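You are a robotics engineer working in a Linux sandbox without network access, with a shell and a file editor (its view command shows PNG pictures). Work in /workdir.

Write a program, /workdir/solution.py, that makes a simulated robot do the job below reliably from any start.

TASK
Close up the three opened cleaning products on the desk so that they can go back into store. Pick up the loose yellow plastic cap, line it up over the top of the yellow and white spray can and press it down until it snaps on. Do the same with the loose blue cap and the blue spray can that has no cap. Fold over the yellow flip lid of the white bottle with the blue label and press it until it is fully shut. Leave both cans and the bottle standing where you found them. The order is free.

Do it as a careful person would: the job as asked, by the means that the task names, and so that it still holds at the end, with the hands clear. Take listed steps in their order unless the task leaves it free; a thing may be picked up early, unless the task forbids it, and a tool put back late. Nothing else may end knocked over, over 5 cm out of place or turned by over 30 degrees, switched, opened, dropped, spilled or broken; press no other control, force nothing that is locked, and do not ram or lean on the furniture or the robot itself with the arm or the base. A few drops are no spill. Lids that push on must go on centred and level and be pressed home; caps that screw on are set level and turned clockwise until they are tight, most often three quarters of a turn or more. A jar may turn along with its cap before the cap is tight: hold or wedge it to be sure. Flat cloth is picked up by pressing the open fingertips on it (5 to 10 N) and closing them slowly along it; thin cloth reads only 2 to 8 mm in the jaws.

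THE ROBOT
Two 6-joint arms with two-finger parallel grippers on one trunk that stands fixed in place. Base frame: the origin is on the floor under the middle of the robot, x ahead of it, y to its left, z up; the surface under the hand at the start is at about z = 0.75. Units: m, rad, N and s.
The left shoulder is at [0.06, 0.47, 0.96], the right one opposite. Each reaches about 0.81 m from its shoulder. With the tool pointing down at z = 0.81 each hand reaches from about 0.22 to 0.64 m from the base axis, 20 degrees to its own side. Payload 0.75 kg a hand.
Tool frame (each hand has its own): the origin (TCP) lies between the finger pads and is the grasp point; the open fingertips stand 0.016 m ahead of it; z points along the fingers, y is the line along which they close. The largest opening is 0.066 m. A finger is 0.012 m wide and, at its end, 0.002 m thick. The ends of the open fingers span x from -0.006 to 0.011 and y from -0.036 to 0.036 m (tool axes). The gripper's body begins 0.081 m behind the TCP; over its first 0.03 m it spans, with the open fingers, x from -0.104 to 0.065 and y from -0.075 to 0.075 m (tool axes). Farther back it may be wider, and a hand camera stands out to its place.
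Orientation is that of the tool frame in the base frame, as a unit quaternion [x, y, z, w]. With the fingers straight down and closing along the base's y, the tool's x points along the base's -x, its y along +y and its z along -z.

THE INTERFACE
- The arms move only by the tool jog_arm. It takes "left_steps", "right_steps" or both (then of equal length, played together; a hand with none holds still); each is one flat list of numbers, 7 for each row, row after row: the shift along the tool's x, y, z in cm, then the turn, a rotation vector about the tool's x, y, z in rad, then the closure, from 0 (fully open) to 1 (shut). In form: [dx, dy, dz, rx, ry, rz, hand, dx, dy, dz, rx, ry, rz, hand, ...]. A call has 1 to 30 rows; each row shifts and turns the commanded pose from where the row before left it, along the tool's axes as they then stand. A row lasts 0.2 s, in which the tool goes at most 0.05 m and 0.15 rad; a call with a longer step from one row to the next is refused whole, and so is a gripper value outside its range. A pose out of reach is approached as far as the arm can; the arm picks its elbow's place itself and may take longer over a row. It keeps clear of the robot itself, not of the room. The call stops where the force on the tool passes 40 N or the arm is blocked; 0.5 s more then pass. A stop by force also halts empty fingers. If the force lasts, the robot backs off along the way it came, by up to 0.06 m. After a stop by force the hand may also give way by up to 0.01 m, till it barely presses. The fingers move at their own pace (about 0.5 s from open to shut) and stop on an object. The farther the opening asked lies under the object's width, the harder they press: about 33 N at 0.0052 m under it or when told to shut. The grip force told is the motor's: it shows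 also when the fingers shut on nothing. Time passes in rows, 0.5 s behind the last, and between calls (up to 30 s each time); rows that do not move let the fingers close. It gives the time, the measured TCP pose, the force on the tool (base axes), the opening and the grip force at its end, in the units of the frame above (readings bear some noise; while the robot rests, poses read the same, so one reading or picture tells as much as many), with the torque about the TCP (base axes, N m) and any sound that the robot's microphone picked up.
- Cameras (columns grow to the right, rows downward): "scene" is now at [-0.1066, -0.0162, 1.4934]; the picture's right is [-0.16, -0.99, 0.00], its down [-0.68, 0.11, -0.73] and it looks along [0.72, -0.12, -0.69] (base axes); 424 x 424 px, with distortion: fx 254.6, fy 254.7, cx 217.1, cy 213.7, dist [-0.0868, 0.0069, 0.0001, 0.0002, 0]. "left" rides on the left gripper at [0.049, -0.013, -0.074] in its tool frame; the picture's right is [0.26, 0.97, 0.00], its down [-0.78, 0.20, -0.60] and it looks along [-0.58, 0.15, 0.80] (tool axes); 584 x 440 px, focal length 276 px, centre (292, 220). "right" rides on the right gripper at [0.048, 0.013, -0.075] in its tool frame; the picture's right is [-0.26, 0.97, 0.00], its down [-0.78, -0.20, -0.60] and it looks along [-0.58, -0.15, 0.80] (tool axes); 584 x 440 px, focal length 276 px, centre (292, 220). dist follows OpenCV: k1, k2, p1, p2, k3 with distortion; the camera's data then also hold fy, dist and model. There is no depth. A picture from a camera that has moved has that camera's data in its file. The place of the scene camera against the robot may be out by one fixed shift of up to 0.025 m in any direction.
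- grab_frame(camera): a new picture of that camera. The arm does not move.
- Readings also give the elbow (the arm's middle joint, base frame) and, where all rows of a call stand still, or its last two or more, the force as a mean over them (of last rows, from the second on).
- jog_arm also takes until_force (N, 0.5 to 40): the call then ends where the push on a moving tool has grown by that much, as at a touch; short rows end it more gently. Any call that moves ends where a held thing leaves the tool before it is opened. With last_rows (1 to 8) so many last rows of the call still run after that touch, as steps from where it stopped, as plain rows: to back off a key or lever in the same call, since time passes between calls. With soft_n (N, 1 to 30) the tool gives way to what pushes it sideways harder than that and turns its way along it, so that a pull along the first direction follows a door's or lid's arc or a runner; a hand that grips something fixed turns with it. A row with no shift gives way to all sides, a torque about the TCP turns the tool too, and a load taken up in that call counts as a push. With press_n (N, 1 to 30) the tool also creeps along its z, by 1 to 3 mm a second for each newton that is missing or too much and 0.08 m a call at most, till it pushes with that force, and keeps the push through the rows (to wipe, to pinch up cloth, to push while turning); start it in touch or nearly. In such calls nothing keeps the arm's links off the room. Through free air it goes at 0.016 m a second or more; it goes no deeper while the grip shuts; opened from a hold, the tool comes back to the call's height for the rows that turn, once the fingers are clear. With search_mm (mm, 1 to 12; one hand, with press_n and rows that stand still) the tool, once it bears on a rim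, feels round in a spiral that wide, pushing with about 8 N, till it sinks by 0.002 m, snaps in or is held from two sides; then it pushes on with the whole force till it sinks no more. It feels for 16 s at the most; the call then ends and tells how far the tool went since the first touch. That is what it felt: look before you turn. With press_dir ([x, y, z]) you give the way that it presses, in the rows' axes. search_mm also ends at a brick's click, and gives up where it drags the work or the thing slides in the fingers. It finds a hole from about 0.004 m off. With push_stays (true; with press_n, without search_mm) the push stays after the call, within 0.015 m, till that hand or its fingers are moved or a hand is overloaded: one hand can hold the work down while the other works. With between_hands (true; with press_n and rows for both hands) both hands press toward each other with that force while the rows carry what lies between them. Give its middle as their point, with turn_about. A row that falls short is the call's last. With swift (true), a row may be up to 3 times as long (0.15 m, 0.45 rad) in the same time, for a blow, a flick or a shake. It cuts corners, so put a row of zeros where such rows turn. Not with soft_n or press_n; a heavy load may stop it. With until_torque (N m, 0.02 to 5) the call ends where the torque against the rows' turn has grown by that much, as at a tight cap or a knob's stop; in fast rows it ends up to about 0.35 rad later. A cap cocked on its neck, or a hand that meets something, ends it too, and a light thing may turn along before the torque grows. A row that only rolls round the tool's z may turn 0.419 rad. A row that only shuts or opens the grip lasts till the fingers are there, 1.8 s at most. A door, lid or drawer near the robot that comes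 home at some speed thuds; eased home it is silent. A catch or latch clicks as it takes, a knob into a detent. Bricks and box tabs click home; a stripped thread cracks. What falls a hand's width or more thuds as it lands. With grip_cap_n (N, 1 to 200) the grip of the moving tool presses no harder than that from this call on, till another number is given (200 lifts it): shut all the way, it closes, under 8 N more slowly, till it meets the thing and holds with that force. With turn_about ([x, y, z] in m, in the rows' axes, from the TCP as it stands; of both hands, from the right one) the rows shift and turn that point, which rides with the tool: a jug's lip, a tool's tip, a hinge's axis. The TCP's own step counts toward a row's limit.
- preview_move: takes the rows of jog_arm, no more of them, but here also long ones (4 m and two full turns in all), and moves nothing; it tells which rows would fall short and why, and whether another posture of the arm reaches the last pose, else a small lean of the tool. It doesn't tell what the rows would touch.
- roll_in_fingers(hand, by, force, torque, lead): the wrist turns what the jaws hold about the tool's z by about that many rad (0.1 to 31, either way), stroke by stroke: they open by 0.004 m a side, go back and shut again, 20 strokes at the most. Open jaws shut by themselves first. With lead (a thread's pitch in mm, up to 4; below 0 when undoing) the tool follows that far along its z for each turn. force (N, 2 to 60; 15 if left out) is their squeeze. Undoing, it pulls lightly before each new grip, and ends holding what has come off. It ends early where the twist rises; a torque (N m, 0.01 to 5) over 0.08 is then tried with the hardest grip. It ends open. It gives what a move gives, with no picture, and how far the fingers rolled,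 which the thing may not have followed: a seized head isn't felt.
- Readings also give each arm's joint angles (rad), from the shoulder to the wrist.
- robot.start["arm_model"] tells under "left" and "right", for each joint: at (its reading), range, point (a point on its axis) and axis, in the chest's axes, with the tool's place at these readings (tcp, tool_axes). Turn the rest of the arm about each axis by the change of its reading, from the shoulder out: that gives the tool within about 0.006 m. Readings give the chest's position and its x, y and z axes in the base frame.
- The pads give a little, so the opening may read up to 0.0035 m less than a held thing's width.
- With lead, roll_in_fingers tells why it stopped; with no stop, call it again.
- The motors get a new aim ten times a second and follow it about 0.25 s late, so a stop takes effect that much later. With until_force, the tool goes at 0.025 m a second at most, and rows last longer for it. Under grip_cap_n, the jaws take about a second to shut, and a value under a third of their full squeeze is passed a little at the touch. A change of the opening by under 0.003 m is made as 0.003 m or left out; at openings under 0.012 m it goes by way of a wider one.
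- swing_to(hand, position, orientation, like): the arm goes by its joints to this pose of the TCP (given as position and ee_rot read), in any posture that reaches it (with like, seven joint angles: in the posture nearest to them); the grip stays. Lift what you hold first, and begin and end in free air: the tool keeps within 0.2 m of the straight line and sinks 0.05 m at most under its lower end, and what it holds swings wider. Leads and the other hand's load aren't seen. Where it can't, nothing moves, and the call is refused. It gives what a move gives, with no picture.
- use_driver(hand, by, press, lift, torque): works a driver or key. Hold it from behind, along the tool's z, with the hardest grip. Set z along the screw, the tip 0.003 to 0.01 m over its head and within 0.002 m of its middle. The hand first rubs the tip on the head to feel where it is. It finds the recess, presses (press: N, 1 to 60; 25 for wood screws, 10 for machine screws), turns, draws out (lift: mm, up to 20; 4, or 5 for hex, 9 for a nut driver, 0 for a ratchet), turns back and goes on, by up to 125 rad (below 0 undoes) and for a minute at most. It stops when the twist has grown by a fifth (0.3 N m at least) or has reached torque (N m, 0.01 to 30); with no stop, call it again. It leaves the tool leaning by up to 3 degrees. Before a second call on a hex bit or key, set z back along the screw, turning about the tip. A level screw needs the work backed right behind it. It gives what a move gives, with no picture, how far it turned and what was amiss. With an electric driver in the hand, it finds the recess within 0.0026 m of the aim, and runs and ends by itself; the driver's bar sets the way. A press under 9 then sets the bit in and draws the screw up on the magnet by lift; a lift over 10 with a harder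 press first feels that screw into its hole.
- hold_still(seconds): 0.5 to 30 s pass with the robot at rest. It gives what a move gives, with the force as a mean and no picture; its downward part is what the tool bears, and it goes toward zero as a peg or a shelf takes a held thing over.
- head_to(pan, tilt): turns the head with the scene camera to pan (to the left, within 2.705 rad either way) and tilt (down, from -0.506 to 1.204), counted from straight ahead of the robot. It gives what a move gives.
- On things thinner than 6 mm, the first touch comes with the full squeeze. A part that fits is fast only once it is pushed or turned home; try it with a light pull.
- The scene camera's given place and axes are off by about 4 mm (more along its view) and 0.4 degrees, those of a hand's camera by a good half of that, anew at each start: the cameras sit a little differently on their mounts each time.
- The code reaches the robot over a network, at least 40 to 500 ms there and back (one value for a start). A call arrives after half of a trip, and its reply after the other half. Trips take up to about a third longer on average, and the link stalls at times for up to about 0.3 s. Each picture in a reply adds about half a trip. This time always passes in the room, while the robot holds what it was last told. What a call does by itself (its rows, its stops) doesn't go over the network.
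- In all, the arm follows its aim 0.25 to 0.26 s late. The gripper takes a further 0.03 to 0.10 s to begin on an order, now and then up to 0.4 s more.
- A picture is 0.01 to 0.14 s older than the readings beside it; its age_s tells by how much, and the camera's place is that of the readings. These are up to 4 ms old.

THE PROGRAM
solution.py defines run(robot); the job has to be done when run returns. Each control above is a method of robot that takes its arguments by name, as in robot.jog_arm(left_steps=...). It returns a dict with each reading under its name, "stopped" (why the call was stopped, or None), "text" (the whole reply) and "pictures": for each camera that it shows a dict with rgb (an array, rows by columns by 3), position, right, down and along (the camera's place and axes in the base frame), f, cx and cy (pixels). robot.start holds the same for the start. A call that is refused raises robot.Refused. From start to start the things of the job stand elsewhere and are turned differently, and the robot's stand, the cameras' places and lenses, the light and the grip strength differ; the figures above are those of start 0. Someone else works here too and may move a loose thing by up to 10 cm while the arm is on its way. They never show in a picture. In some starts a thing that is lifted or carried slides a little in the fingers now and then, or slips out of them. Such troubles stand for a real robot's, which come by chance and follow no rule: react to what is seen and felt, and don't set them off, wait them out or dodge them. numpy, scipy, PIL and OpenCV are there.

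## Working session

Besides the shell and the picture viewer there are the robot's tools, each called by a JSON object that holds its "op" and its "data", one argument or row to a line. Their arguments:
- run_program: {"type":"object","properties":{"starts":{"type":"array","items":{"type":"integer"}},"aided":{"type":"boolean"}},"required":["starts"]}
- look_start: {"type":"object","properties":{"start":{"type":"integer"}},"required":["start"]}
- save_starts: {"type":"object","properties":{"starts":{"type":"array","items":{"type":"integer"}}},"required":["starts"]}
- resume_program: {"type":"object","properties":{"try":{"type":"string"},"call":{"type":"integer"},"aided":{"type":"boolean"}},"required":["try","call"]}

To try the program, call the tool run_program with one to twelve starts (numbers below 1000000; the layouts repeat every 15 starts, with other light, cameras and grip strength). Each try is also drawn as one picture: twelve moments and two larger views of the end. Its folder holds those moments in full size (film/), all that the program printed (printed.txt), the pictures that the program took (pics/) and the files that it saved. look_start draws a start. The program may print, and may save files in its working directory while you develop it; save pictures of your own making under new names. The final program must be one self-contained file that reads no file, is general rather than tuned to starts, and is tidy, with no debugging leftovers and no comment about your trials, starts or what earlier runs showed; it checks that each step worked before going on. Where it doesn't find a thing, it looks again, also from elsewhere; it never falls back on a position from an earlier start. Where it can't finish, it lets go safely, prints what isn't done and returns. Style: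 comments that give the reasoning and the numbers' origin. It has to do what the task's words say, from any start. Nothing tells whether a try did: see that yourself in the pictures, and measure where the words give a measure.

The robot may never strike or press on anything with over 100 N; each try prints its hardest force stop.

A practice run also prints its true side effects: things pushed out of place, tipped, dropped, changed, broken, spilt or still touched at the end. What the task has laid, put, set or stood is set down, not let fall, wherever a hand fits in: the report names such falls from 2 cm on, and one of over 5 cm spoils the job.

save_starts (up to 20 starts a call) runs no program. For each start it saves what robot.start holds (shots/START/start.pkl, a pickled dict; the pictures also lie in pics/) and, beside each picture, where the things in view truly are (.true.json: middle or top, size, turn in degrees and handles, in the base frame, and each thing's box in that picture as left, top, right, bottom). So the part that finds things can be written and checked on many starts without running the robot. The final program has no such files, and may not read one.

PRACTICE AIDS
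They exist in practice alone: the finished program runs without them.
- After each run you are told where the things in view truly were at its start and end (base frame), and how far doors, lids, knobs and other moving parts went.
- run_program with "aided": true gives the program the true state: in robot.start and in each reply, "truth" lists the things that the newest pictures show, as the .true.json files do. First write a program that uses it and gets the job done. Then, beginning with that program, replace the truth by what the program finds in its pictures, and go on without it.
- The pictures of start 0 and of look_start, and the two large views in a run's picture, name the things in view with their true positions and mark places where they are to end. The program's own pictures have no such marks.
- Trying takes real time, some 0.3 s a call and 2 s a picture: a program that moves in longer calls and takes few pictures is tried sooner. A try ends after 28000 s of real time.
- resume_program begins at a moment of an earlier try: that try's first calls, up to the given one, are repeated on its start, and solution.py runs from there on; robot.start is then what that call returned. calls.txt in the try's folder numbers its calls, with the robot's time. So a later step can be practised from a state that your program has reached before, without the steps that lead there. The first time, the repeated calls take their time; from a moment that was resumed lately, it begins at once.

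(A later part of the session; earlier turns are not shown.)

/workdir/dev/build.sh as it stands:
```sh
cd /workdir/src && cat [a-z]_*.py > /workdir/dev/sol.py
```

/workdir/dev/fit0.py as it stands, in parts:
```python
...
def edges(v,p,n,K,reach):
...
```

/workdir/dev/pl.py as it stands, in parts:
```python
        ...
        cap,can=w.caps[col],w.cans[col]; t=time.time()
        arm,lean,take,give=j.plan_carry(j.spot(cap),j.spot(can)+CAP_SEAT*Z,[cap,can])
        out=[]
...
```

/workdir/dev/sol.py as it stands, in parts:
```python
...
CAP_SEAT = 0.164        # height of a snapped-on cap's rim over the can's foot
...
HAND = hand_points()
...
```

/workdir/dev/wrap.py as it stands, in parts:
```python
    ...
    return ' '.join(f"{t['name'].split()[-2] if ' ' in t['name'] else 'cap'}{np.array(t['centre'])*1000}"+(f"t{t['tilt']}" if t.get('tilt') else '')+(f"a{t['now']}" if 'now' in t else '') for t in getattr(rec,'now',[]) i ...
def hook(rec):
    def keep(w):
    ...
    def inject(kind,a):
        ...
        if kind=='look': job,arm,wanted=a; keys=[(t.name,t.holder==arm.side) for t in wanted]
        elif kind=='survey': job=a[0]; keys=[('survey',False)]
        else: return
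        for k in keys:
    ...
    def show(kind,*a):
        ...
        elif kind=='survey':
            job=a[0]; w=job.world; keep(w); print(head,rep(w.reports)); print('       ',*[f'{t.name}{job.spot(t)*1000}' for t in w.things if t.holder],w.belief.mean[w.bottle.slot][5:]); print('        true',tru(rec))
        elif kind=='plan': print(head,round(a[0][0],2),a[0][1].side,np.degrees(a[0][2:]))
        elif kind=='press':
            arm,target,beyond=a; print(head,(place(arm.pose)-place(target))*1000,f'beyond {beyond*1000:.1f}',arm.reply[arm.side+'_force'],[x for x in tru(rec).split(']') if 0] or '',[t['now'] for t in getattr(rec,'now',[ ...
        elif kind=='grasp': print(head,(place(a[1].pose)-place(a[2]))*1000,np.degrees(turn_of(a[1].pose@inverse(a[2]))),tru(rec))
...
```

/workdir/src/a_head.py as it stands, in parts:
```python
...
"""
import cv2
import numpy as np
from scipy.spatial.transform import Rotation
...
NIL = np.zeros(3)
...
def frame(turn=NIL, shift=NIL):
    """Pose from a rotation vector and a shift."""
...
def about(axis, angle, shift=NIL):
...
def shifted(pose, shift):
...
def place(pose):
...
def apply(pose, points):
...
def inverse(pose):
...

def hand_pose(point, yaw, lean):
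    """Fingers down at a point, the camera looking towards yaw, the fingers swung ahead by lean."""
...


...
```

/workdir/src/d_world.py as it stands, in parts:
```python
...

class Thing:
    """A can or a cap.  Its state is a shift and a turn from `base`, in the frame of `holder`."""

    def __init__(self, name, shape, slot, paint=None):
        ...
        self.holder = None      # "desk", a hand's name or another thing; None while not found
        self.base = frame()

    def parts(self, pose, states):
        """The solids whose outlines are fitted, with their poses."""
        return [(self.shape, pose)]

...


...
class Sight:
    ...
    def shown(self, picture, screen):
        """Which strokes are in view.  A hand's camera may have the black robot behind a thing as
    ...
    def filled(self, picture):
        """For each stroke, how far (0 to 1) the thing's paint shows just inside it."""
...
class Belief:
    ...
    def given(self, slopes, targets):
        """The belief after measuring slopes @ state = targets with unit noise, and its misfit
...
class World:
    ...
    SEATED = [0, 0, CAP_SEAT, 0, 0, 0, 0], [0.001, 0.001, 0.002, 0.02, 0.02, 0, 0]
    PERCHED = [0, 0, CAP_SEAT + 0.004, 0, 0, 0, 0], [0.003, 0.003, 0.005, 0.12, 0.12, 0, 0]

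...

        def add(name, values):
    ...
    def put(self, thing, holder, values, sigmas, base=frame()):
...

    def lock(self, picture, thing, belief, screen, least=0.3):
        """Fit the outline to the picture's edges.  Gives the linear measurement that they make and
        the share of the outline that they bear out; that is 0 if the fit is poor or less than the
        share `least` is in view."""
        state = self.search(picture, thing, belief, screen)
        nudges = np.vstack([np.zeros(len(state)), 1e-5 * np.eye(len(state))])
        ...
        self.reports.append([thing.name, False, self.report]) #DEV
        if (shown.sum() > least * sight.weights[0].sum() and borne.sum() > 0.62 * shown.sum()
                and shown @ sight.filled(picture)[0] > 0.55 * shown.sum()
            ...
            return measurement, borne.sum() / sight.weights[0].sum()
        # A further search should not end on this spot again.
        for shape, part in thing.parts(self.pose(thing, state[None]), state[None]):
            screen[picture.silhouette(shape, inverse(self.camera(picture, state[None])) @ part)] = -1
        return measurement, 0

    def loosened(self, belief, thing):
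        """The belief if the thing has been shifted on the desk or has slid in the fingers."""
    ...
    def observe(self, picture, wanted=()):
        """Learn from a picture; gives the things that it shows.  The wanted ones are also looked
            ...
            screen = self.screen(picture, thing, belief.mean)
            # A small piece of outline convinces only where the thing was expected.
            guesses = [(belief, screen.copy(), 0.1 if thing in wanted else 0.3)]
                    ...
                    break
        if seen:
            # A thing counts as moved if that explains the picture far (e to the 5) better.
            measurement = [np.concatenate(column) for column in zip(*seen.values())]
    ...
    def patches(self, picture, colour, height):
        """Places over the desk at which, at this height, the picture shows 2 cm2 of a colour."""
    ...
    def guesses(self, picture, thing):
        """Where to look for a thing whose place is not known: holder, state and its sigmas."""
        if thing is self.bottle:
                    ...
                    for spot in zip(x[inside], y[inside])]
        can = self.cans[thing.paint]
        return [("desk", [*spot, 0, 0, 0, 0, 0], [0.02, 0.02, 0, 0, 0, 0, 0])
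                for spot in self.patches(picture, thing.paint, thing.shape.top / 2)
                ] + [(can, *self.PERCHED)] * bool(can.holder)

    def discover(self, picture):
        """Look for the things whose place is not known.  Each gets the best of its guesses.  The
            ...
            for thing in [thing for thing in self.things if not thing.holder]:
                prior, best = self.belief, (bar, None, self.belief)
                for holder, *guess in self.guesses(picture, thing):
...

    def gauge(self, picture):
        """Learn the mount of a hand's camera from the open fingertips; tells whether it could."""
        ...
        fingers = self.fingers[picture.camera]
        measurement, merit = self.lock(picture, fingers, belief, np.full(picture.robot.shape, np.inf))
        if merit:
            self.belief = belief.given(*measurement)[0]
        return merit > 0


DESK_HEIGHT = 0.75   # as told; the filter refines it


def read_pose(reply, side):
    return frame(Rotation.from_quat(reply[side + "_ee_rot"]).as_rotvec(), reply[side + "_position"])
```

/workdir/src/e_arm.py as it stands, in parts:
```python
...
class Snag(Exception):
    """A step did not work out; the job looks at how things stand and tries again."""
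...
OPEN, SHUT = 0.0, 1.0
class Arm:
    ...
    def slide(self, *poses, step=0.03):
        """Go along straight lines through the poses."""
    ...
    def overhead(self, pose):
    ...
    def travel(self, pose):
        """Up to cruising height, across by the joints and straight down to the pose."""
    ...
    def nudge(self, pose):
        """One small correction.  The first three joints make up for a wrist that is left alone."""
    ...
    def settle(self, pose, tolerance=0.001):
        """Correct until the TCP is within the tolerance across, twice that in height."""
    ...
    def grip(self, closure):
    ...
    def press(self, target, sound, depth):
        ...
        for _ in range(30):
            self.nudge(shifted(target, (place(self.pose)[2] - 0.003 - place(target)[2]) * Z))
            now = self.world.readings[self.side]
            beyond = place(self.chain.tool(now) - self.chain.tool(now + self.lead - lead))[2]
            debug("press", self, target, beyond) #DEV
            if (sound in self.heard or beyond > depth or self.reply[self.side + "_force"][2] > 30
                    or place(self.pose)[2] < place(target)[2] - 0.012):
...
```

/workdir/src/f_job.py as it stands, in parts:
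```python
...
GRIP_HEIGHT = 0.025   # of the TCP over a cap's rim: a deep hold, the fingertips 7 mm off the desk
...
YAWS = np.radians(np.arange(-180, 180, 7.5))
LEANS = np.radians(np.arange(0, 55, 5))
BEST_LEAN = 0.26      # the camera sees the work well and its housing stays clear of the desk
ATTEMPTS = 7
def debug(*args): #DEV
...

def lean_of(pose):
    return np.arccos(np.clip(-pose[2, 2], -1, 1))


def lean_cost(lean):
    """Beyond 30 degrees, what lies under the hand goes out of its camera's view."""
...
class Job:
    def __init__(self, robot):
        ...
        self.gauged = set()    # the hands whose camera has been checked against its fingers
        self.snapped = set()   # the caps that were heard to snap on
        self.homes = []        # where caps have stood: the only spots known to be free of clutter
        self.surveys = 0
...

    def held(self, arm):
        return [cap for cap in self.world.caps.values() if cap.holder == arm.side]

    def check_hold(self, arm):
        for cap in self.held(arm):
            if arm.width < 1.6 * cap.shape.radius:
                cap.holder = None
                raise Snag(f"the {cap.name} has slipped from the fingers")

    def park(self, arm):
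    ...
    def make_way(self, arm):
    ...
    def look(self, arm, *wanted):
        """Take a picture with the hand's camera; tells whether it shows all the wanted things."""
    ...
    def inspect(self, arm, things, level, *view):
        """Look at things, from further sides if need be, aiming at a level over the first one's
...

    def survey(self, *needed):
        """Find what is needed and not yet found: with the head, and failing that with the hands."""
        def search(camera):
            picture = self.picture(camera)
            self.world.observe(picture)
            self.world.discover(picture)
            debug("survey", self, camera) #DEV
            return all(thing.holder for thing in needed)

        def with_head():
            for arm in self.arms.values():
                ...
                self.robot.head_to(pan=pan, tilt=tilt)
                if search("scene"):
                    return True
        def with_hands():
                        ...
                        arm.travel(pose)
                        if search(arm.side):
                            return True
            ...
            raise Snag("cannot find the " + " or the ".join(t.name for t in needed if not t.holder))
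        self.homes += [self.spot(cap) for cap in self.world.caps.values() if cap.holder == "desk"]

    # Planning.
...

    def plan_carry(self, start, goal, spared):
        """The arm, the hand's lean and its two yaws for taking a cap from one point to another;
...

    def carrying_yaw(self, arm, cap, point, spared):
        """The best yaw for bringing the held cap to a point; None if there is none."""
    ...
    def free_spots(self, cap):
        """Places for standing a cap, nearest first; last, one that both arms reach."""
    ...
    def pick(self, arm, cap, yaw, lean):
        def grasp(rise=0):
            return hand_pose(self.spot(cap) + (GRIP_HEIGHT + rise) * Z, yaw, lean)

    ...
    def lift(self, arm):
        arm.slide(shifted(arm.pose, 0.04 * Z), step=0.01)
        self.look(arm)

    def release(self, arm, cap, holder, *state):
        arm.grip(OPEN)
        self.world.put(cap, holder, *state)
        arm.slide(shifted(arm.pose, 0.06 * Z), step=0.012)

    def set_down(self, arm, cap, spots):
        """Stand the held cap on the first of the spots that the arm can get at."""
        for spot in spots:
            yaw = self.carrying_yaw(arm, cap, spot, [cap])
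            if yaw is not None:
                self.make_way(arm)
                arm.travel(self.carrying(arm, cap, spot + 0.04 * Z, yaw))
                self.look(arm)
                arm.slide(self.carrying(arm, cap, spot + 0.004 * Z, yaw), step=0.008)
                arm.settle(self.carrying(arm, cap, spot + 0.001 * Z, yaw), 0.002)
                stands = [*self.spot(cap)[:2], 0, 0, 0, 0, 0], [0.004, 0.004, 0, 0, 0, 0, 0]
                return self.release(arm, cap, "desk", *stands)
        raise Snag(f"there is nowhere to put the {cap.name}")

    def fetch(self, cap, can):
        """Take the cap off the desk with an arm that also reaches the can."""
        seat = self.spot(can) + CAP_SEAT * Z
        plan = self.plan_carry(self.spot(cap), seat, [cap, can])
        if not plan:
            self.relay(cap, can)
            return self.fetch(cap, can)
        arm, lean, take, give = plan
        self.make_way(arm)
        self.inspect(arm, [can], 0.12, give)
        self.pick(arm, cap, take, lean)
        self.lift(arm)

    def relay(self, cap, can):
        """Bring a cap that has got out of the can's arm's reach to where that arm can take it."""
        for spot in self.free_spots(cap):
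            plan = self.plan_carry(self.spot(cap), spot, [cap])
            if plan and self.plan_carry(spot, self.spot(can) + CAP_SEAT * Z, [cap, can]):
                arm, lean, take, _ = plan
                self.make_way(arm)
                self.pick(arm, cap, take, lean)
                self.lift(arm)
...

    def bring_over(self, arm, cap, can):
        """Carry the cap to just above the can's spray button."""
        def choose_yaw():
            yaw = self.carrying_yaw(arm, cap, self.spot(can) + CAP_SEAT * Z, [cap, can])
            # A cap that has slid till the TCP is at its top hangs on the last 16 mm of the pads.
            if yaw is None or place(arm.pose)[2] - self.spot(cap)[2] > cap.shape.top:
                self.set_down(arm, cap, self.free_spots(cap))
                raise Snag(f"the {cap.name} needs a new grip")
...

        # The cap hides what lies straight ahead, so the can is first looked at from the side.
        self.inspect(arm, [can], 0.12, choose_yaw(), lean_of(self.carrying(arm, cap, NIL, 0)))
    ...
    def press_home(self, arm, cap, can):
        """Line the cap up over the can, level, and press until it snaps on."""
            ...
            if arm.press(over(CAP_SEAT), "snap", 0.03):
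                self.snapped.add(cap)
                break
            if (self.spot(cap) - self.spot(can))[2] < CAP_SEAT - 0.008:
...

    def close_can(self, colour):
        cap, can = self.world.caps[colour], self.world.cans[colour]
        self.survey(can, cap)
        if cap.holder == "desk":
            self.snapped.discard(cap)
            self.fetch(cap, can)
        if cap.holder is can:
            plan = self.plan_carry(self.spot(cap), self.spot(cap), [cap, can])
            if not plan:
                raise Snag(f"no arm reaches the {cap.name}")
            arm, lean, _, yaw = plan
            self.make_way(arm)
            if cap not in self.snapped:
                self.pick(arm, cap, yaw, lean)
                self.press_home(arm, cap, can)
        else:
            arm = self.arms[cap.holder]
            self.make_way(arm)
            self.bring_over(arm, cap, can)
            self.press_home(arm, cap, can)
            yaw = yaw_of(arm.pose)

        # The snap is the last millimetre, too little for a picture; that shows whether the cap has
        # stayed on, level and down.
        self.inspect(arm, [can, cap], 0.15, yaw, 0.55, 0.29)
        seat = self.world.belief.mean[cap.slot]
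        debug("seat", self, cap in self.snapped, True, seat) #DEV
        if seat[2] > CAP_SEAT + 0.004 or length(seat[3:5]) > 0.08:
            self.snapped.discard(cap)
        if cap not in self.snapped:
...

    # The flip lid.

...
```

View /workdir/v/s.png

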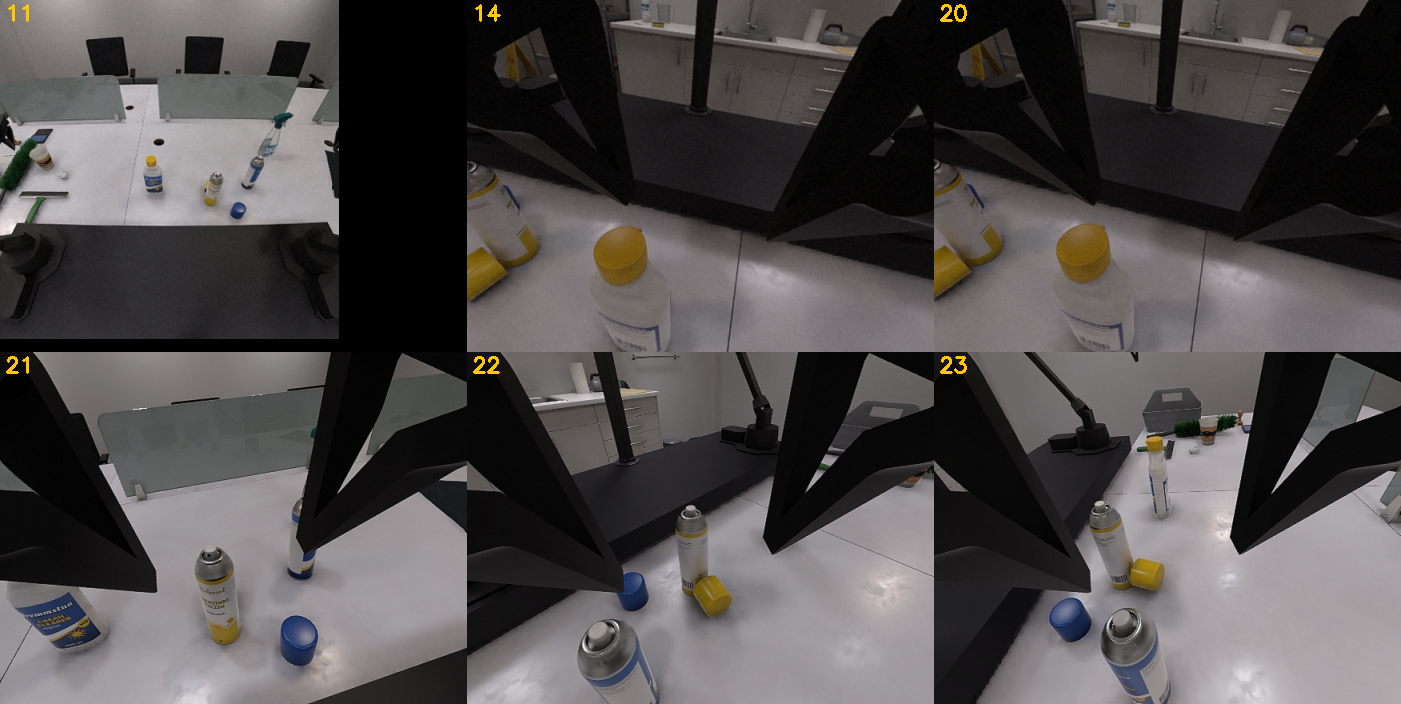

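```bash
cd /workdir; cp -r src dev/src_bak1; cd src; python - <<'E'
s=open('d_world.py').read()
def rep(a,b):
    global s
    assert s.count(a)==1,(s.count(a),a)
    s=s.replace(a,b)
rep("""        self.base = frame()

""","""        self.base = frame()
        self.tumbled = False    # whether it may have come to lie on its side or its top

""")
rep("[0.003, 0.003, 0.005, 0.12, 0.12, 0, 0]","[0.008, 0.008, 0.008, 0.3, 0.3, 0, 0]")
rep('''    def lock(self, picture, thing, belief, screen, least=0.3):
        """Fit the outline to the picture's edges.  Gives the linear measurement that they make and
        the share of the outline that they bear out; that is 0 if the fit is poor or less than the
        share `least` is in view."""
''','''    def lock(self, picture, thing, belief, screen, expected=False):
        """Fit the outline to the picture's edges.  Less evidence convinces where the thing was
        expected: a can under a held cap shows little, and its white back hardly any edge."""
''')
a=s.index("        if (shown.sum() > least *"); b=s.index("        # A further search should")
s=s[:a]+'''        in_view, borne_out, coloured = (0.1, 0.5, 2) if expected else (0.3, 0.62, 6)
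        if (shown.sum() > in_view * sight.weights[0].sum() and borne.sum() > borne_out * shown.sum()
                and shown @ sight.filled(picture)[0] > 0.55 * shown.sum()
                and borne[tinted].sum() >= max(0.35 * shown[tinted].sum(), coloured * tinted.any())):
            self.reports[-1][1] = True #DEV
            return Fit(borne.sum() / sight.weights[0].sum(), borne.sum() > 0.8 * shown.sum(),
                       measurement, belief.given(*measurement)[0])
'''+s[b:]
rep("        return measurement, 0\n","        return Fit(0, False, None, belief)\n")
a=s.index("            # A small piece of outline convinces"); b=s.index("        if seen:\n")
s=s[:a]+'''            fit = self.lock(picture, thing, belief, screen.copy(), thing in wanted)
            for _ in range(2 if thing in wanted and not fit.clear else 0):
                other = self.lock(picture, thing, self.loosened(belief, thing), screen)
                if other.merit > fit.merit + 0.1:
                    fit = other
                    break
            if fit.merit:
                seen[thing], belief = fit.measurement, fit.belief
'''+s[b:]
rep('''        can = self.cans[thing.paint]
        return [("desk", [*spot, 0, 0, 0, 0, 0], [0.02, 0.02, 0, 0, 0, 0, 0])
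                for spot in self.patches(picture, thing.paint, thing.shape.top / 2)
                ] + [(can, *self.PERCHED)] * bool(can.holder)
''','''        can, half = self.cans[thing.paint], thing.shape.top / 2
        lies = [(0, 0, frame())]   # each a yaw, its sigma and a base
        if thing.tumbled:
            on_side = about(Y, np.pi / 2, [-half, 0, thing.shape.radius])
            lies += [(0, 0, about(Y, np.pi, 2 * half * Z))]
            lies += [(quarter * np.pi / 2, 0.5, on_side) for quarter in range(4)]
        return [("desk", [*spot, 0, 0, 0, yaw, 0], [0.02, 0.02, 0, 0, 0, sigma, 0], base)
                for spot in self.patches(picture, thing.paint, half) for yaw, sigma, base in lies
                ] + [(can, *self.PERCHED)] * bool(can.holder)
''')
rep('"""Where to look for a thing whose place is not known: holder, state and its sigmas."""','"""Where to look for a thing whose place is not known, as arguments of `put`."""')
a=s.index("                prior, best = self.belief, (bar"); b=s.index("    def gauge(")
s=s[:a]+'''                prior, best = self.belief, (bar, None, thing.base, self.belief)
                for guess in self.guesses(picture, thing):
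                    self.belief = prior
                    self.put(thing, *guess)
                    screen = self.screen(picture, thing, self.belief.mean)
                    fit = self.lock(picture, thing, self.belief, screen)
                    if fit.merit > best[0]:
                        best = fit.merit, thing.holder, thing.base, fit.belief
                _, thing.holder, thing.base, self.belief = best

'''+s[b:]
rep('''        measurement, merit = self.lock(picture, fingers, belief, np.full(picture.robot.shape, np.inf))
        if merit:
            self.belief = belief.given(*measurement)[0]
        return merit > 0
''','''        fit = self.lock(picture, fingers, belief, np.full(picture.robot.shape, np.inf))
        self.belief = fit.belief
        return fit.merit > 0
''')
rep('''

DESK_HEIGHT = 0.75   # as told; the filter refines it


def read_pose(reply, side):
    return frame(Rotation.from_quat(reply[side + "_ee_rot"]).as_rotvec(), reply[side + "_position"])
''','')
rep('''class Thing:
''','''DESK_HEIGHT = 0.75   # as told; the filter refines it

# The share of an outline that edges bear out (0 for no fit), whether that is nearly all of it that
# is in view, the linear measurement that those edges make, and the belief that follows from it.
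Fit = namedtuple("Fit", "merit clear measurement belief")


class Thing:
''')
open('d_world.py','w').write(s)

s=open('a_head.py').read()
rep("import cv2\n","from collections import namedtuple\nfrom itertools import product\n\nimport cv2\n")
rep('''def hand_pose(point''','''def tilt_of(pose):
    return np.arccos(np.clip(pose[2, 2], -1, 1))


def read_pose(reply, side):
    return frame(Rotation.from_quat(reply[side + "_ee_rot"]).as_rotvec(), reply[side + "_position"])


def hand_pose(point''')
open('a_head.py','w').write(s)

s=open('e_arm.py').read()
rep('''            self.nudge(shifted(target, (place(self.pose)[2] - 0.003 - place(target)[2]) * Z))
''','''            try:
                self.nudge(shifted(target, (place(self.pose)[2] - 0.003 - place(target)[2]) * Z))
            except Snag:
                break   # the robot has stopped the push itself, which may have done its work
''')
open('e_arm.py','w').write(s)

s=open('f_job.py').read()
rep('''BEST_LEAN =''','''LEAN_RANGE = -0.7, 1.05   # further, the hand's body meets the desk before a held cap does
BEST_LEAN =''')
rep('''def lean_of(pose):
    return np.arccos(np.clip(-pose[2, 2], -1, 1))
''','''def lean_of(pose):
    return np.arctan2(-pose[2, 0], -pose[2, 2])
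''')
rep('''        self.snapped = set()   # the caps that were heard to snap on
''','''        self.snapped = {}      # the caps that were heard to snap on, each with its arm and yaw
''')
rep('''    def held(self, arm):''','''    def middle(self, cap):
        return apply(self.world.pose(cap), [GRIP_HEIGHT * Z])[0]

    def held(self, arm):''')
rep('''    def check_hold(self, arm):
        for cap in self.held(arm):
            if arm.width < 1.6 * cap.shape.radius:
                cap.holder = None
                raise Snag(f"the {cap.name} has slipped from the fingers")
''','''    def check_hold(self, arm):
        for cap in self.held(arm):
            if arm.width < 1.6 * cap.shape.radius:
                cap.holder, cap.tumbled = None, True
                raise Snag(f"the {cap.name} has slipped from the fingers")
''')
rep('''        self.homes += [self.spot(cap) for cap in self.world.caps.values() if cap.holder == "desk"]
''','''        self.homes += [self.middle(cap) for cap in self.world.caps.values() if cap.holder == "desk"]

    def examine(self, cap):
        """See how a fallen cap lies.  Only from close by do its two ends look different."""
        views = []
        for arm, lean, rise in product(self.arms.values(), (0, 0.3, 0.6), (0.06, 0.12, 0.2)):
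            poses = hand_pose(self.middle(cap) + rise * Z, YAWS, lean)
            costs = self.cost(arm, poses, [cap]) + lean_cost(lean) + (rise / 0.03) ** 2
            views.append((costs.min(), arm, poses[costs.argmin()]))
        cost, arm, pose = min(views, key=lambda view: view[0])
        cap.holder = None
        if cost < np.inf:
            self.make_way(arm)
            arm.travel(pose)
            self.search(arm.side)
        if not cap.holder:
            raise Snag(f"cannot make out how the {cap.name} lies")
        cap.tumbled = False
''')
rep('''    def survey(self, *needed):
        """Find what is needed and not yet found: with the head, and failing that with the hands."""
        def search(camera):
            picture = self.picture(camera)
            self.world.observe(picture)
            self.world.discover(picture)
            debug("survey", self, camera) #DEV
            return all(thing.holder for thing in needed)

''','''    def search(self, camera, *needed):
        """Look for all that is lost; tells whether the needed things are found."""
        picture = self.picture(camera)
        self.world.observe(picture)
        self.world.discover(picture)
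        debug("survey", self, camera) #DEV
        return all(thing.holder for thing in needed)

    def survey(self, *needed):
        """Find what is needed and not yet found: with the head, and failing that with the hands."""
''')
rep('if search("scene"):','if self.search("scene", *needed):')
rep('if search(arm.side):','if self.search(arm.side, *needed):')
a=s.index("    def plan_carry("); b=s.index("    def carrying_yaw(")
s=s[:a]+'''    def plan_carry(self, cap, start, goal, can=None):
        """For taking a cap from a pose to a point: the arm, the hand's yaw and lean for taking it
        and its yaw at the goal.  None if neither arm can."""
        tilt, axis = tilt_of(start), start[:3, 2]
        # A tilted cap is taken across its axis and righted by a change of the hand's lean.
        sides = [(np.arctan2(sense * axis[1], sense * axis[0])[None], sense) for sense in (1, -1)]
        if tilt < 0.15:
            ways = [(YAWS, lean, lean) for lean in LEANS]
        elif tilt < 1:
            ways = [(yaws, lean - sense * tilt, lean) for yaws, sense in sides for lean in LEANS]
        else:
            # Turned by 70 degrees or more and let go, it settles on its next side by itself.
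            ways = [(YAWS if tilt > 2.5 else yaws, end - sense * turn, end)
                    for (yaws, sense), end in zip(sides, LEAN_RANGE[::-1]) for turn in (1.2, 1.4, 1.6)]
        plans = []
        for arm, (yaws, first, last) in product(self.arms.values(), ways):
            take = self.cost(arm, hand_pose(apply(start, [GRIP_HEIGHT * Z]), yaws, first), [cap, cap.holder])
            give = self.cost(arm, hand_pose(goal + GRIP_HEIGHT * Z, YAWS, last), [cap, can])
            plans.append((take.min() + give.min() + lean_cost(last),
                          arm, yaws[take.argmin()], first, YAWS[give.argmin()]))
        cost, *plan = min(plans, key=lambda plan: plan[0])
        debug("plan", (cost, *plan)) #DEV
        return plan if cost < np.inf else None

    def carrying(self, arm, cap, point, yaw):
        """The hand's pose that holds the cap level, or as nearly as it can, standing on the point."""
        in_hand = inverse(arm.pose) @ self.world.pose(cap)
        # The cap's axis in the tool frame tells by how much to lean and to roll.
        axis = in_hand[:3, 2]
        lean = np.arctan2(-axis[0], -axis[2])
        pose = hand_pose(NIL, yaw, lean)
        pose = (frame(np.cross(pose[..., :3, :3] @ axis, Z)) @ pose
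                @ about(Y, lean - np.clip(lean, *LEAN_RANGE)))
        hull = apply(pose @ in_hand, cap.shape.hull)
        return shifted(pose, point - hull.mean(axis=-2) * (X + Y) - hull.min(axis=-2) * Z)

'''+s[b:]
rep('''            return hand_pose(self.spot(cap) + (GRIP_HEIGHT + rise) * Z, yaw, lean)''','''            return hand_pose(self.middle(cap) + rise * Z, yaw, lean)''')
a=s.index("    def release("); b=s.index("    def bring_over(")
s=s[:a]+'''    def release(self, arm, cap, holder, *state):
        arm.grip(OPEN)
        self.world.put(cap, holder, *state)
        arm.slide(shifted(arm.pose, 0.06 * Z), step=0.012)

    def set_down(self, arm, cap, spots):
        """Stand the held cap on the first of the spots that the arm can get at."""
        for spot in spots:
            yaw = self.carrying_yaw(arm, cap, spot, [cap])
            if yaw is not None:
                self.make_way(arm)
                arm.travel(self.carrying(arm, cap, spot + 0.04 * Z, yaw))
                self.look(arm)
                arm.slide(self.carrying(arm, cap, spot + 0.004 * Z, yaw), step=0.008)
                arm.settle(self.carrying(arm, cap, spot + 0.001 * Z, yaw), 0.002)
                cap.tumbled = tilt_of(self.world.pose(cap)) > 0.15
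                stands = [*self.middle(cap)[:2], 0, 0, 0, 0, 0], [0.004, 0.004, 0, 0, 0, 0, 0]
                return self.release(arm, cap, "desk", *stands)
        raise Snag(f"there is nowhere to put the {cap.name}")

    def fetch(self, cap, can):
        """Take hold of the cap with an arm that also reaches the can.  A cap that has fallen over,
        or has got out of that arm's reach, is first stood where that arm can take it."""
        start, seat = self.world.pose(cap), self.spot(can) + CAP_SEAT * Z
        plan = tilt_of(start) < 1 and self.plan_carry(cap, start, seat, can)
        if plan:
            arm, yaw, lean, yaw_at_can = plan
            self.make_way(arm)
            if cap.holder is not can:
                self.inspect(arm, [can], 0.12, yaw_at_can)
            return self.pick(arm, cap, yaw, lean)
        for spot in self.free_spots(cap):
            plan = self.plan_carry(cap, start, spot)
            if plan and self.plan_carry(cap, frame(shift=spot), seat, can):
                arm, yaw, lean, _ = plan
                self.make_way(arm)
                self.pick(arm, cap, yaw, lean)
                self.lift(arm)
                self.set_down(arm, cap, [spot])
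                raise Snag(f"the {cap.name} first had to be stood up within reach")
        cap.holder, cap.tumbled = None, tilt_of(start) > 1
        raise Snag(f"no arm can carry the {cap.name} to its can")

'''+s[b:]
rep('''            # A cap that has slid till the TCP is at its top hangs on the last 16 mm of the pads.
            if yaw is None or place(arm.pose)[2] - self.spot(cap)[2] > cap.shape.top:''','''            # A cap that has slid till the TCP is at its top hangs on the last 16 mm of the pads.
            if (yaw is None or place(arm.pose)[2] - self.spot(cap)[2] > cap.shape.top
                    or not -0.15 < lean_of(self.carrying(arm, cap, NIL, 0)) < 1):''')
rep('''        # The cap hides what lies straight ahead, so''','''        self.lift(arm)
        # The cap hides what lies straight ahead, so''')
rep('''        arm.slide(shifted(arm.pose, 0.04 * Z), step=0.01)
''','''        arm.slide(shifted(arm.pose, min(0.04, place(arm.overhead(arm.pose) - arm.pose)[2]) * Z), step=0.01)
''')
rep("                self.snapped.add(cap)\n","                self.snapped[cap] = arm, yaw\n")
a=s.index("    def close_can("); b=s.index("    # The flip lid.")
s=s[:a]+'''    def close_can(self, colour):
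        cap, can = self.world.caps[colour], self.world.cans[colour]
        self.survey(can, cap)
        if cap.tumbled and cap.holder == "desk":
            self.examine(cap)
        if cap.holder is not can or cap not in self.snapped:
            self.snapped.pop(cap, None)
            lined_up = cap.holder is can and tilt_of(self.world.pose(cap)) < 0.15
            if cap.holder not in self.arms:
                self.fetch(cap, can)
            arm = self.arms[cap.holder]
            self.make_way(arm)
            if not lined_up:
                self.bring_over(arm, cap, can)
            self.press_home(arm, cap, can)
        if cap not in self.snapped:
            raise Snag(f"the {cap.name} has not snapped on")

        # The snap is the last millimetre, too little for a picture; that shows whether the cap has
        # stayed on, level and down.
        arm, yaw = self.snapped[cap]
        self.make_way(arm)
        self.inspect(arm, [can, cap], 0.15, yaw, 0.55, 0.29)
        debug("seat", self, cap in self.snapped, True, self.world.belief.mean[cap.slot]) #DEV
        if (self.spot(cap) - self.spot(can))[2] > CAP_SEAT + 0.004 or tilt_of(self.world.pose(cap)) > 0.08:
            del self.snapped[cap]
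            raise Snag(f"the {cap.name} does not sit right")

'''+s[b:]
rep('''                if arm.width < 1.6 * cap.shape.radius:
                    cap.holder = None
''','''                if arm.width < 1.6 * cap.shape.radius:
                    cap.holder, cap.tumbled = None, True
''')
open('f_job.py','w').write(s)
E
sh ../dev/build.sh; cd ../dev; sed -i 's/arm,lean,take,give=j.plan_carry(j.spot(cap),j.spot(can)+CAP_SEAT\*Z,\[cap,can\])/arm,take,lean,give=j.plan_carry(cap,w.pose(cap),j.spot(can)+CAP_SEAT*Z,can)/' pl.py; python pl.py 016_start25 016_start31; cat tv2.py
```

```text
016_start25 yellow cap left lean 15 yaw 38 room [ 4.1  4.3  6.1  6.1 10.4] leeway 0.48 yaw -60 room [ 48.   60.7  74.9  87.6 105.8] leeway 0.73 3.2s
016_start25 blue cap right lean 15 yaw 158 room [33.5 49.3 56.1 62.6 65.8] leeway 0.50 yaw 22 room [163.2 180.1 190.4 209.5 220.2] leeway 0.57 2.7s
016_start31 yellow cap right lean 25 yaw -180 room [19.6 19.6 19.6 29.5 46. ] leeway 0.39 yaw 45 room [112.  112.  118.  139.1 153.4] leeway 0.61 3.0s
016_start31 blue cap right lean 15 yaw -180 room [ 7.9  8.4  8.4 11.5 28.2] leeway 0.44 yaw 38 room [115.4 128.1 150.7 185.5 186.6] leeway 0.55 2.7s
from tv import *
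import ov
def best(R):
    B={}
    for n,ok,r in R:
        m=r['seen']*r['all']
        B.setdefault(n,[]).append((round(m,2) if ok else 0, r))
    out=[]
    for n,v in B.items():
        v.sort(key=lambda x:-x[0]); b=v[0][1]['state']
        out.append((n,v[0][0],len(v),v))
    return out
def one(tag,start,data,truth):
    t0=time.time(); w=World(start); pic=Picture('scene',data); R=survey(w,pic); line=[]
    for (n,m,c,v),t in zip(best(R),w.things):
        t=[x for x in w.things if x.name==n][0]
        e=terr(w,t,truth) if t.holder else None
        wrong=[m2 for m2,r in v if m2 and length(r['state'][t.slot][:2]-v[0][1]['state'][t.slot][:2])>0.03]
        line.append(f"{n} {m}({c}) e{'-' if e is None else round(length(e))}")
    print(tag,f'{time.time()-t0:.1f}s',' | '.join(line),w.belief.mean[w.bottle.slot][5:],flush=True)
if sys.argv[1]=='runs':
    for run in sys.argv[2:]:
        L=pickle.load(open(f'../runs/{run}/log.pkl','rb')); one(run,L['start'],L['shots'][0]['pic'],L['shots'][0]['truth'])
else:
    for s in eval(sys.argv[1]):
        d=pickle.load(open(f'../shots/{s}/start.pkl','rb')); truth=json.load(open(f'../shots/{s}/pics/000_scene.true.json'))['things']
        one(s,d,d['pictures']['scene'],truth)
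```

```bash
cd /workdir/src; python - <<'E'
s=open('f_job.py').read()
s=s.replace("min(0.04, place(arm.overhead(arm.pose) - arm.pose)[2]) * Z","0.04 * Z")
open('f_job.py','w').write(s)
s=open('../dev/wrap.py').read()
s=s.replace("""        elif kind=='survey': job=a[0]; keys=[('survey',False)]
""","""        elif kind in('survey','seat'): job=a[0]; keys=[(kind,False)]
""")
s=s.replace("def hook(rec):","""def topple(job,cap,turn,seed):
    w=job.world; rng=np.random.default_rng(seed)
    arm,yaw,lean,_=job.plan_carry(cap,w.pose(cap),job.spot(cap)); job.make_way(arm); job.pick(arm,cap,yaw,lean); job.lift(arm)
    for k in range(300):
        p=np.array([rng.uniform(.28,.5),job.spot(cap)[1]+rng.uniform(-.15,.15),w.desk+0.04]); l=lean+turn
        P=hand_pose(p,rng.uniform(-3.1,3.1),l); P[2,3]+=max(0,w.desk+0.012-apply(P,HAND)[:,2].min())
        if job.cost(arm,P[None],[cap])[0]<3: break
    arm.travel(P); arm.grip(OPEN); cap.holder,cap.tumbled=None,True; arm.slide(shifted(arm.pose,0.08*Z)); job.robot.hold_still(seconds=2); print('FAULT topple',k,place(P)*1000)
def hook(rec):""")
s=s.replace("""[t['now'] for t in getattr(rec,'now',[]) if 'now' in t],[t['tilt'] for t in getattr(rec,'now',[]) if 'tilt' in t]""","""max([t.get('tilt',0) for t in rec.now]+[0])""")
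s=s.replace("""*[f'{t.name}{job.spot(t)*1000}' for t in w.things if t.holder],w.belief""","""*[f'{t.name}{job.spot(t)*1000}'+(f'ax{w.pose(t)[:3,2]}' if tilt_of(w.pose(t))>0.1 else '') for t in w.things if t.holder],w.belief""")
open('../dev/wrap.py','w').write(s)
E
sh ../dev/build.sh; cd ../dev; cat > faults.txt <<'E'
{43:[('seat',False,1,'exec',"topple(job,N['yellow cap'],1.3,1); topple(job,N['blue cap'],1.3,2)")],
 45:[('seat',False,1,'exec',"topple(job,N['yellow cap'],-1.3,3); topple(job,N['blue cap'],1.9,4)")],
 47:[('seat',False,1,'exec',"topple(job,N['yellow cap'],1.9,5); topple(job,N['blue cap'],-1.3,6)")],
 38:[('yellow cap',True,3,'drop',0,0.1)]}
E
```

```text
(no output)
```

{"op": "run_program", "data": {
  "starts": [43,45,47,38],
  "aided": true
}}

```text
start 43: the program ran to its end; ended at 692 s after 318 calls; force stops 0; side effects: none; picture: runs/020_start43/film.png
truly, at the start (base frame, m): furniture polish can middle [0.512, -0.05, 0.847], turned -48.0 degrees; air freshener can middle [0.443, -0.307, 0.847], turned 6.0 degrees; cream cleaner flip lid middle [0.47, 0.08, 0.974], turned to 110.0 degrees (shut 0.0, open 150.0); cream cleaner middle [0.44, 0.08, 0.853], turned -90.0 degrees; lid middle [0.32, -0.28, 0.776], turned -90.0 degrees; lid middle [0.32, -0.06, 0.776], turned -90.0 degrees
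truly, at the end (base frame, m): furniture polish can middle [0.512, -0.05, 0.847], turned -48.0 degrees; air freshener can middle [0.443, -0.307, 0.847], turned 6.0 degrees; cream cleaner flip lid middle [0.44, 0.08, 0.96], turned to -0.0 degrees (shut 0.0, open 150.0); lid middle [0.443, -0.307, 0.94], turned -132.0 degrees; squeegee middle [0.34, 0.62, 0.762], turned -90.0 degrees
truly, parts that move: cream cleaner flip lid turns from 0 (shut) to 150 (open) degrees: 110 at the start, -0 to 110 on the way, -0 at the end; spray trigger turns from 0 (shut) to 19 (open) degrees: -0 at the start, -0 to -0 on the way, -0 at the end
FAULT topple 13 [293.7 -18.4 825.9]
FAULT topple 0 [ 337.6 -339.6  827. ]
Trying again: the yellow cap first had to be stood up within reach
Trying again: the yellow cap first had to be stood up within reach
Trying again: the blue cap first had to be stood up within reach
Trying again: the blue cap first had to be stood up within reach
END t 692.0 calls 318 pics 60 cpu 116

start 45: the program ran to its end; ended at 555 s after 247 calls; force stops 0; side effects: none; picture: runs/020_start45/film.png
truly, at the start (base frame, m): furniture polish can middle [0.49, -0.238, 0.847], turned 135.0 degrees; air freshener can middle [0.395, -0.373, 0.847], turned 170.0 degrees; cream cleaner flip lid middle [0.42, 0.08, 0.974], turned to 110.0 degrees (shut 0.0, open 150.0); cream cleaner middle [0.39, 0.08, 0.853], turned -90.0 degrees; lid middle [0.27, -0.28, 0.776], turned -90.0 degrees; lid middle [0.27, -0.06, 0.776], turned -90.0 degrees
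truly, at the end (base frame, m): furniture polish can middle [0.49, -0.238, 0.847], turned 135.0 degrees; air freshener can middle [0.396, -0.374, 0.847], turned 170.0 degrees; cream cleaner flip lid middle [0.39, 0.08, 0.96], turned to -0.0 degrees (shut 0.0, open 150.0); lid middle [0.396, -0.374, 0.94], turned 130.0 degrees; squeegee middle [0.29, 0.62, 0.762], turned -90.0 degrees; lid middle [0.49, -0.238, 0.94], turned 67.0 degrees; paper ball middle [0.48, 0.561, 0.766], turned -90.0 degrees
truly, parts that move: cream cleaner flip lid turns from 0 (shut) to 150 (open) degrees: 110 at the start, -0 to 110 on the way, -0 at the end; spray trigger turns from 0 (shut) to 19 (open) degrees: -0 at the start, -0 to -0 on the way, -0 at the end; spray nozzle turns from 0 (shut) to 90 (open) degrees: 0 at the start, 0 to 0 on the way, 0 at the end
33.2 -126.5  815.7]
Trying again: the right arm stopped: right hand out of reach, approached as far as the arm can
Trying again: the right arm stopped: right hand out of reach, approached as far as the arm can
Trying again: the right arm stopped: right hand out of reach, approached as far as the arm can
Trying again: the right arm stopped: right hand out of reach, approached as far as the arm can
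Trying again: the right arm stopped: right hand out of reach, approached as far as the arm can
Trying again: the right arm stopped: right hand out of reach, approached as far as the arm can
Trying again: the right arm stopped: right hand out of reach, approached as far as the arm can
Not done: the bottle's flip lid is not shut
Trying again: the yellow cap first had to be stood up within reach
Trying again: the yellow cap first had to be stood up within reach
END t 555.1 calls 247 pics 47 cpu 86

start 47: the program ran to its end; ended at 291 s after 169 calls; force stops 0; side effects: none; picture: runs/020_start47/film.png
truly, at the start (base frame, m): furniture polish can middle [0.383, -0.079, 0.847], turned 62.0 degrees; air freshener can middle [0.525, -0.219, 0.847], turned 84.0 degrees; cream cleaner flip lid middle [0.421, 0.13, 0.974], turned to 110.0 degrees (shut 0.0, open 150.0); cream cleaner middle [0.39, 0.13, 0.853], turned -90.0 degrees; lid middle [0.27, -0.01, 0.776], turned -90.0 degrees; lid middle [0.27, -0.23, 0.776], turned -90.0 degrees
truly, at the end (base frame, m): furniture polish can middle [0.383, -0.079, 0.847], turned 62.0 degrees; air freshener can middle [0.525, -0.219, 0.847], turned 84.0 degrees; cream cleaner flip lid middle [0.39, 0.13, 0.96], turned to -0.0 degrees (shut 0.0, open 150.0); squeegee middle [0.29, 0.67, 0.762], turned -90.0 degrees; paper ball middle [0.48, 0.611, 0.766], turned -90.0 degrees; lid middle [0.525, -0.219, 0.94], turned 150.0 degrees
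truly, parts that move: cream cleaner flip lid turns from 0 (shut) to 150 (open) degrees: 110 at the start, -0 to 110 on the way, -0 at the end; spray trigger turns from 0 (shut) to 19 (open) degrees: -0 at the start, -0 to -0 on the way, -0 at the end; spray nozzle turns from 0 (shut) to 90 (open) degrees: 0 at the start, 0 to 0 on the way, 0 at the end
Trying again: the left arm stopped: left hand out of reach, approached as far as the arm can
Trying again: the yellow cap needs a new grip
END t 290.6 calls 169 pics 34 cpu 44

start 38: the program ran to its end; ended at 234 s after 144 calls; force stops 0; side effects: none; picture: runs/020_start38/film.png
truly, at the start (base frame, m): furniture polish can middle [0.367, -0.203, 0.847], turned -3.0 degrees; air freshener can middle [0.553, -0.455, 0.847], turned -114.0 degrees; cream cleaner flip lid middle [0.421, 0.08, 0.974], turned to 110.0 degrees (shut 0.0, open 150.0); lid middle [0.27, -0.28, 0.776], turned -90.0 degrees; paper ball middle [0.48, 0.561, 0.766], turned -90.0 degrees; squeegee middle [0.29, 0.62, 0.762], turned -90.0 degrees; lid middle [0.27, -0.06, 0.776], turned -90.0 degrees; paper cup middle [0.55, 0.68, 0.806], turned -90.0 degrees
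truly, at the end (base frame, m): furniture polish can middle [0.368, -0.204, 0.847], turned -4.0 degrees; air freshener can middle [0.555, -0.455, 0.847], turned -113.0 degrees; cream cleaner flip lid middle [0.39, 0.08, 0.96], turned to -0.0 degrees (shut 0.0, open 150.0); lid middle [0.555, -0.455, 0.94], turned 113.0 degrees; lid middle [0.368, -0.204, 0.94], turned 165.0 degrees; squeegee middle [0.29, 0.62, 0.762], turned -90.0 degrees; paper ball middle [0.48, 0.561, 0.766], turned -90.0 degrees
truly, parts that move: cream cleaner flip lid turns from 0 (shut) to 150 (open) degrees: 110 at the start, -0 to 110 on the way, -0 at the end; spray trigger turns from 0 (shut) to 19 (open) degrees: -0 at the start, -0 to -0 on the way, -0 at the end; spray nozzle turns from 0 (shut) to 90 (open) degrees: 0 at the start, 0 to 0 on the way, 0 at the end
FAULT drop [0.362, -0.2004, 0.9881]
Trying again: the right arm stopped: the held thing left the tool
END t 233.8 calls 144 pics 28 cpu 47
```

```bash
cd /workdir/dev; cat > fl.py <<'E'
import sys,re
for run in sys.argv[1:]:
    print('==',run)
    for l in open(f'/workdir/runs/{run}/debug.txt'):
        l=l.rstrip()
        if ' survey ' in l:
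            m=re.findall(r'(\w)\w+ cap (OK|--) ([\d.]+)/[\d.]+/([\d.]+)',l); print(l.split(']')[0]+']',' '.join(f"{c}{float(a)*float(b):.2f}" for c,ok,a,b in m if ok=='OK'))
        elif l.startswith('        yellow can['): print('      ',' '.join(re.findall(r'\w+ cap\[.*?\](?:ax\[.*?\])?',l)))
        elif l.startswith('        true'): print('       true',' '.join(re.findall(r'cap\[.*?\](?:t\d+)?',l)))
        elif re.search('Trying|FAULT|Not done| plan |!!',l): print(l[:110])
E
python fl.py 020_start43 020_start45 | cut -c1-190
```

```text
== 020_start43
[5 p0 t12] y0.99 b0.99
       yellow cap[313.5 -54.2 754.6] blue cap[ 313.  -275.   754.6]
       true cap[ 320. -280.  776.]
[5 p0 t12] plan 1.04 left [ 30.  -89.7]
   !! 19 click None
[23 p5 t50] plan 0.36 right [120.  15. 120.]
FAULT topple 13 [293.7 -18.4 825.9]
[50 p9 t109] plan 0.92 right [-67.5  15.  -67.5]
FAULT topple 0 [ 337.6 -339.6  827. ]
[79 p14 t184] y0.99 y0.99 y0.92 y0.93 y1.00 y0.91 b1.00 b0.99 b1.00 b1.00 b1.00 b1.00
       yellow cap[345.7 -50.  778. ]ax[-1.   0.1  0. ] blue cap[ 377.2 -393.6  778. ]ax[-0.8  0.6  0. ]
       true cap[ 359. -377.  776.]t180
[82 p15 t199] y0.85 y0.98
       yellow cap[320.8 -49.1 801. ]ax[ 0.  0. -1.] blue cap[ 377.5 -393.5  777.8]ax[-0.8  0.6  0. ]
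       true cap[320. -46. 776.]t180 cap[ 359. -377.  776.]t180
[82 p15 t199] plan 3.22 right [112.5  51.6 -60. ]
[82 p15 t199] plan 2.61 right [127.5  30.   45. ]
Trying again: the yellow cap first had to be stood up within reach
[115 p21 t275] y0.63 y1.00 y0.74 y0.71
       yellow cap[329.7 -83.5 777.5]ax[-0.5  0.9  0. ] blue cap[ 378.2 -392.6  777.5]ax[-0.8  0.6  0. ]
       true cap[316. -62. 779.]t90 cap[ 359. -377.  776.]t180
[115 p21 t275] plan 4.69 right [-60.6  28.6 -60. ]
[115 p21 t275] plan 2.57 right [127.5  30.   45. ]
Trying again: the yellow cap first had to be stood up within reach
[144 p27 t343] y0.78 y0.78
       yellow cap[321.1 -68.6 749.7] blue cap[ 379.1 -392.   777.1]ax[-0.8  0.6  0. ]
       true cap[319. -69. 776.] cap[ 359. -377.  776.]t180
[144 p27 t343] plan 2.64 right [127.5  25.   45. ]
   !! 203 snap None
[215 p38 t460] b0.64 b0.97 b0.64 b0.97
       yellow cap[513.7 -50.6 913. ] blue cap[ 358.4 -377.1  800.9]ax[ 0. -0. -1.]
       true cap[ 359. -377.  776.]t180 cap[512. -50. 940.]
[215 p38 t460] plan 3.4 right [ 97.5  40.1 -67.5]
[215 p38 t460] plan 1.82 right [97.5 25.  60. ]
Trying again: the blue cap first had to be stood up within reach
[243 p44 t531] b0.70 b1.00 b1.00 b0.72 b0.70
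       yellow cap[513.9 -50.  912.7] blue cap[ 380.1 -413.7  777.3]ax[-0.5  0.9  0. ]
       true cap[ 369. -392.  779.]t90 cap[512. -50. 940.]
[243 p44 t531] plan 18.68 right [-60.8  40.1 -67.5]
[243 p44 t531] plan 1.84 right [97.5 25.  60. ]
Trying again: the blue cap first had to be stood up within reach
[276 p50 t616] b1.00 b0.66 b1.00 b0.66
       yellow cap[513.5 -49.9 912.9] blue cap[ 362.7 -382.6  750.2]
       true cap[ 365. -383.  776.] cap[512. -50. 940.]
[276 p50 t616] plan 1.48 right [105.  25.  60.]
   !! 308 snap None
== 020_start45
[5 p0 t12] y0.99 b0.99
       yellow cap[263.2 -61.1 754.3] blue cap[ 262.  -283.3  754.3]
       true cap[ 270. -280.  776.]
[5 p0 t12] plan 0.44 left [ 20.  -90.3]
   !! 18 click None
[22 p5 t49] plan 0.45 right [150.  15. 150.]
FAULT topple 6 [ 433.2 -126.5  815.7]
[49 p9 t113] plan 0.83 right [157.5  15.  157.5]
Trying again: the right arm stopped: right hand out of reach, approached as far as the arm can
[67 p13 t161] plan 0.16 left [ 15.  -90.5]
Trying again: the right arm stopped: right hand out of reach, approached as far as the arm can
[69 p13 t165] plan 0.16 left [ 15.  -90.5]
Trying again: the right arm stopped: right hand out of reach, approached as far as the arm can
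[71 p13 t170] plan 0.16 left [ 15.  -90.5]
Trying again: the right arm stopped: right hand out of reach, approached as far as the arm can
[73 p13 t174] plan 0.16 left [ 15.  -90.5]
Trying again: the right arm stopped: right hand out of reach, approached as far as the arm can
[75 p13 t178] plan 0.16 left [ 15.  -90.5]
Trying again: the right arm stopped: right hand out of reach, approached as far as the arm can
[77 p13 t182] plan 0.16 left [ 15.  -90.5]
Trying again: the right arm stopped: right hand out of reach, approached as far as the arm can
Not done: the bottle's flip lid is not shut
[92 p15 t220] b0.99 y0.99 y0.99 y0.95 y1.00 y1.00 y0.94
       yellow cap[ 375.1 -148.4  778.4]ax[-0.9  0.4  0. ] blue cap[ 262.1 -287.5  751. ]
       true cap[ 259. -283.  776.]
[95 p16 t231] y0.80
       yellow cap[ 350.8 -137.6  802.1]ax[ 0.  0. -1.] blue cap[ 261.7 -287.9  751.5]
       true cap[ 349. -135.  776.]t180 cap[ 259. -283.  776.]
[95 p16 t231] plan 3.49 right [-22.5  28.6 127.5]
[95 p16 t231] plan 0.21 right [-22.5  15.   22.5]
Trying again: the yellow cap first had to be stood up within reach
[122 p22 t297] y0.58 y0.46 y0.46 y0.58 y0.58 y0.46 y0.46 y0.58
       yellow cap[320.3 -88.9 778.1]ax[ 0.6 -0.8  0. ] blue cap[ 261.6 -286.6  750.7]
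       true cap[ 331. -107.  778.]t90 cap[ 259. -283.  776.]
[122 p22 t297] plan 4.24 right [125.8  28.6 127.5]
[122 p22 t297] plan 0.21 right [-22.5  15.   22.5]
Trying again: the yellow cap first had to be stood up within reach
[156 p28 t376] y0.49 y0.51 y0.49 y0.46
       yellow cap[ 342.1 -126.6  750.8] blue cap[ 261.3 -286.7  750.8]
       true cap[ 338. -124.  776.] cap[ 259. -283.  776.]
[156 p28 t376] plan 0.2 right [-22.5  15.   22.5]
   !! 192 snap None
[200 p37 t464] plan 0.39 right [165.  15.  15.]
   !! 238 snap None
```

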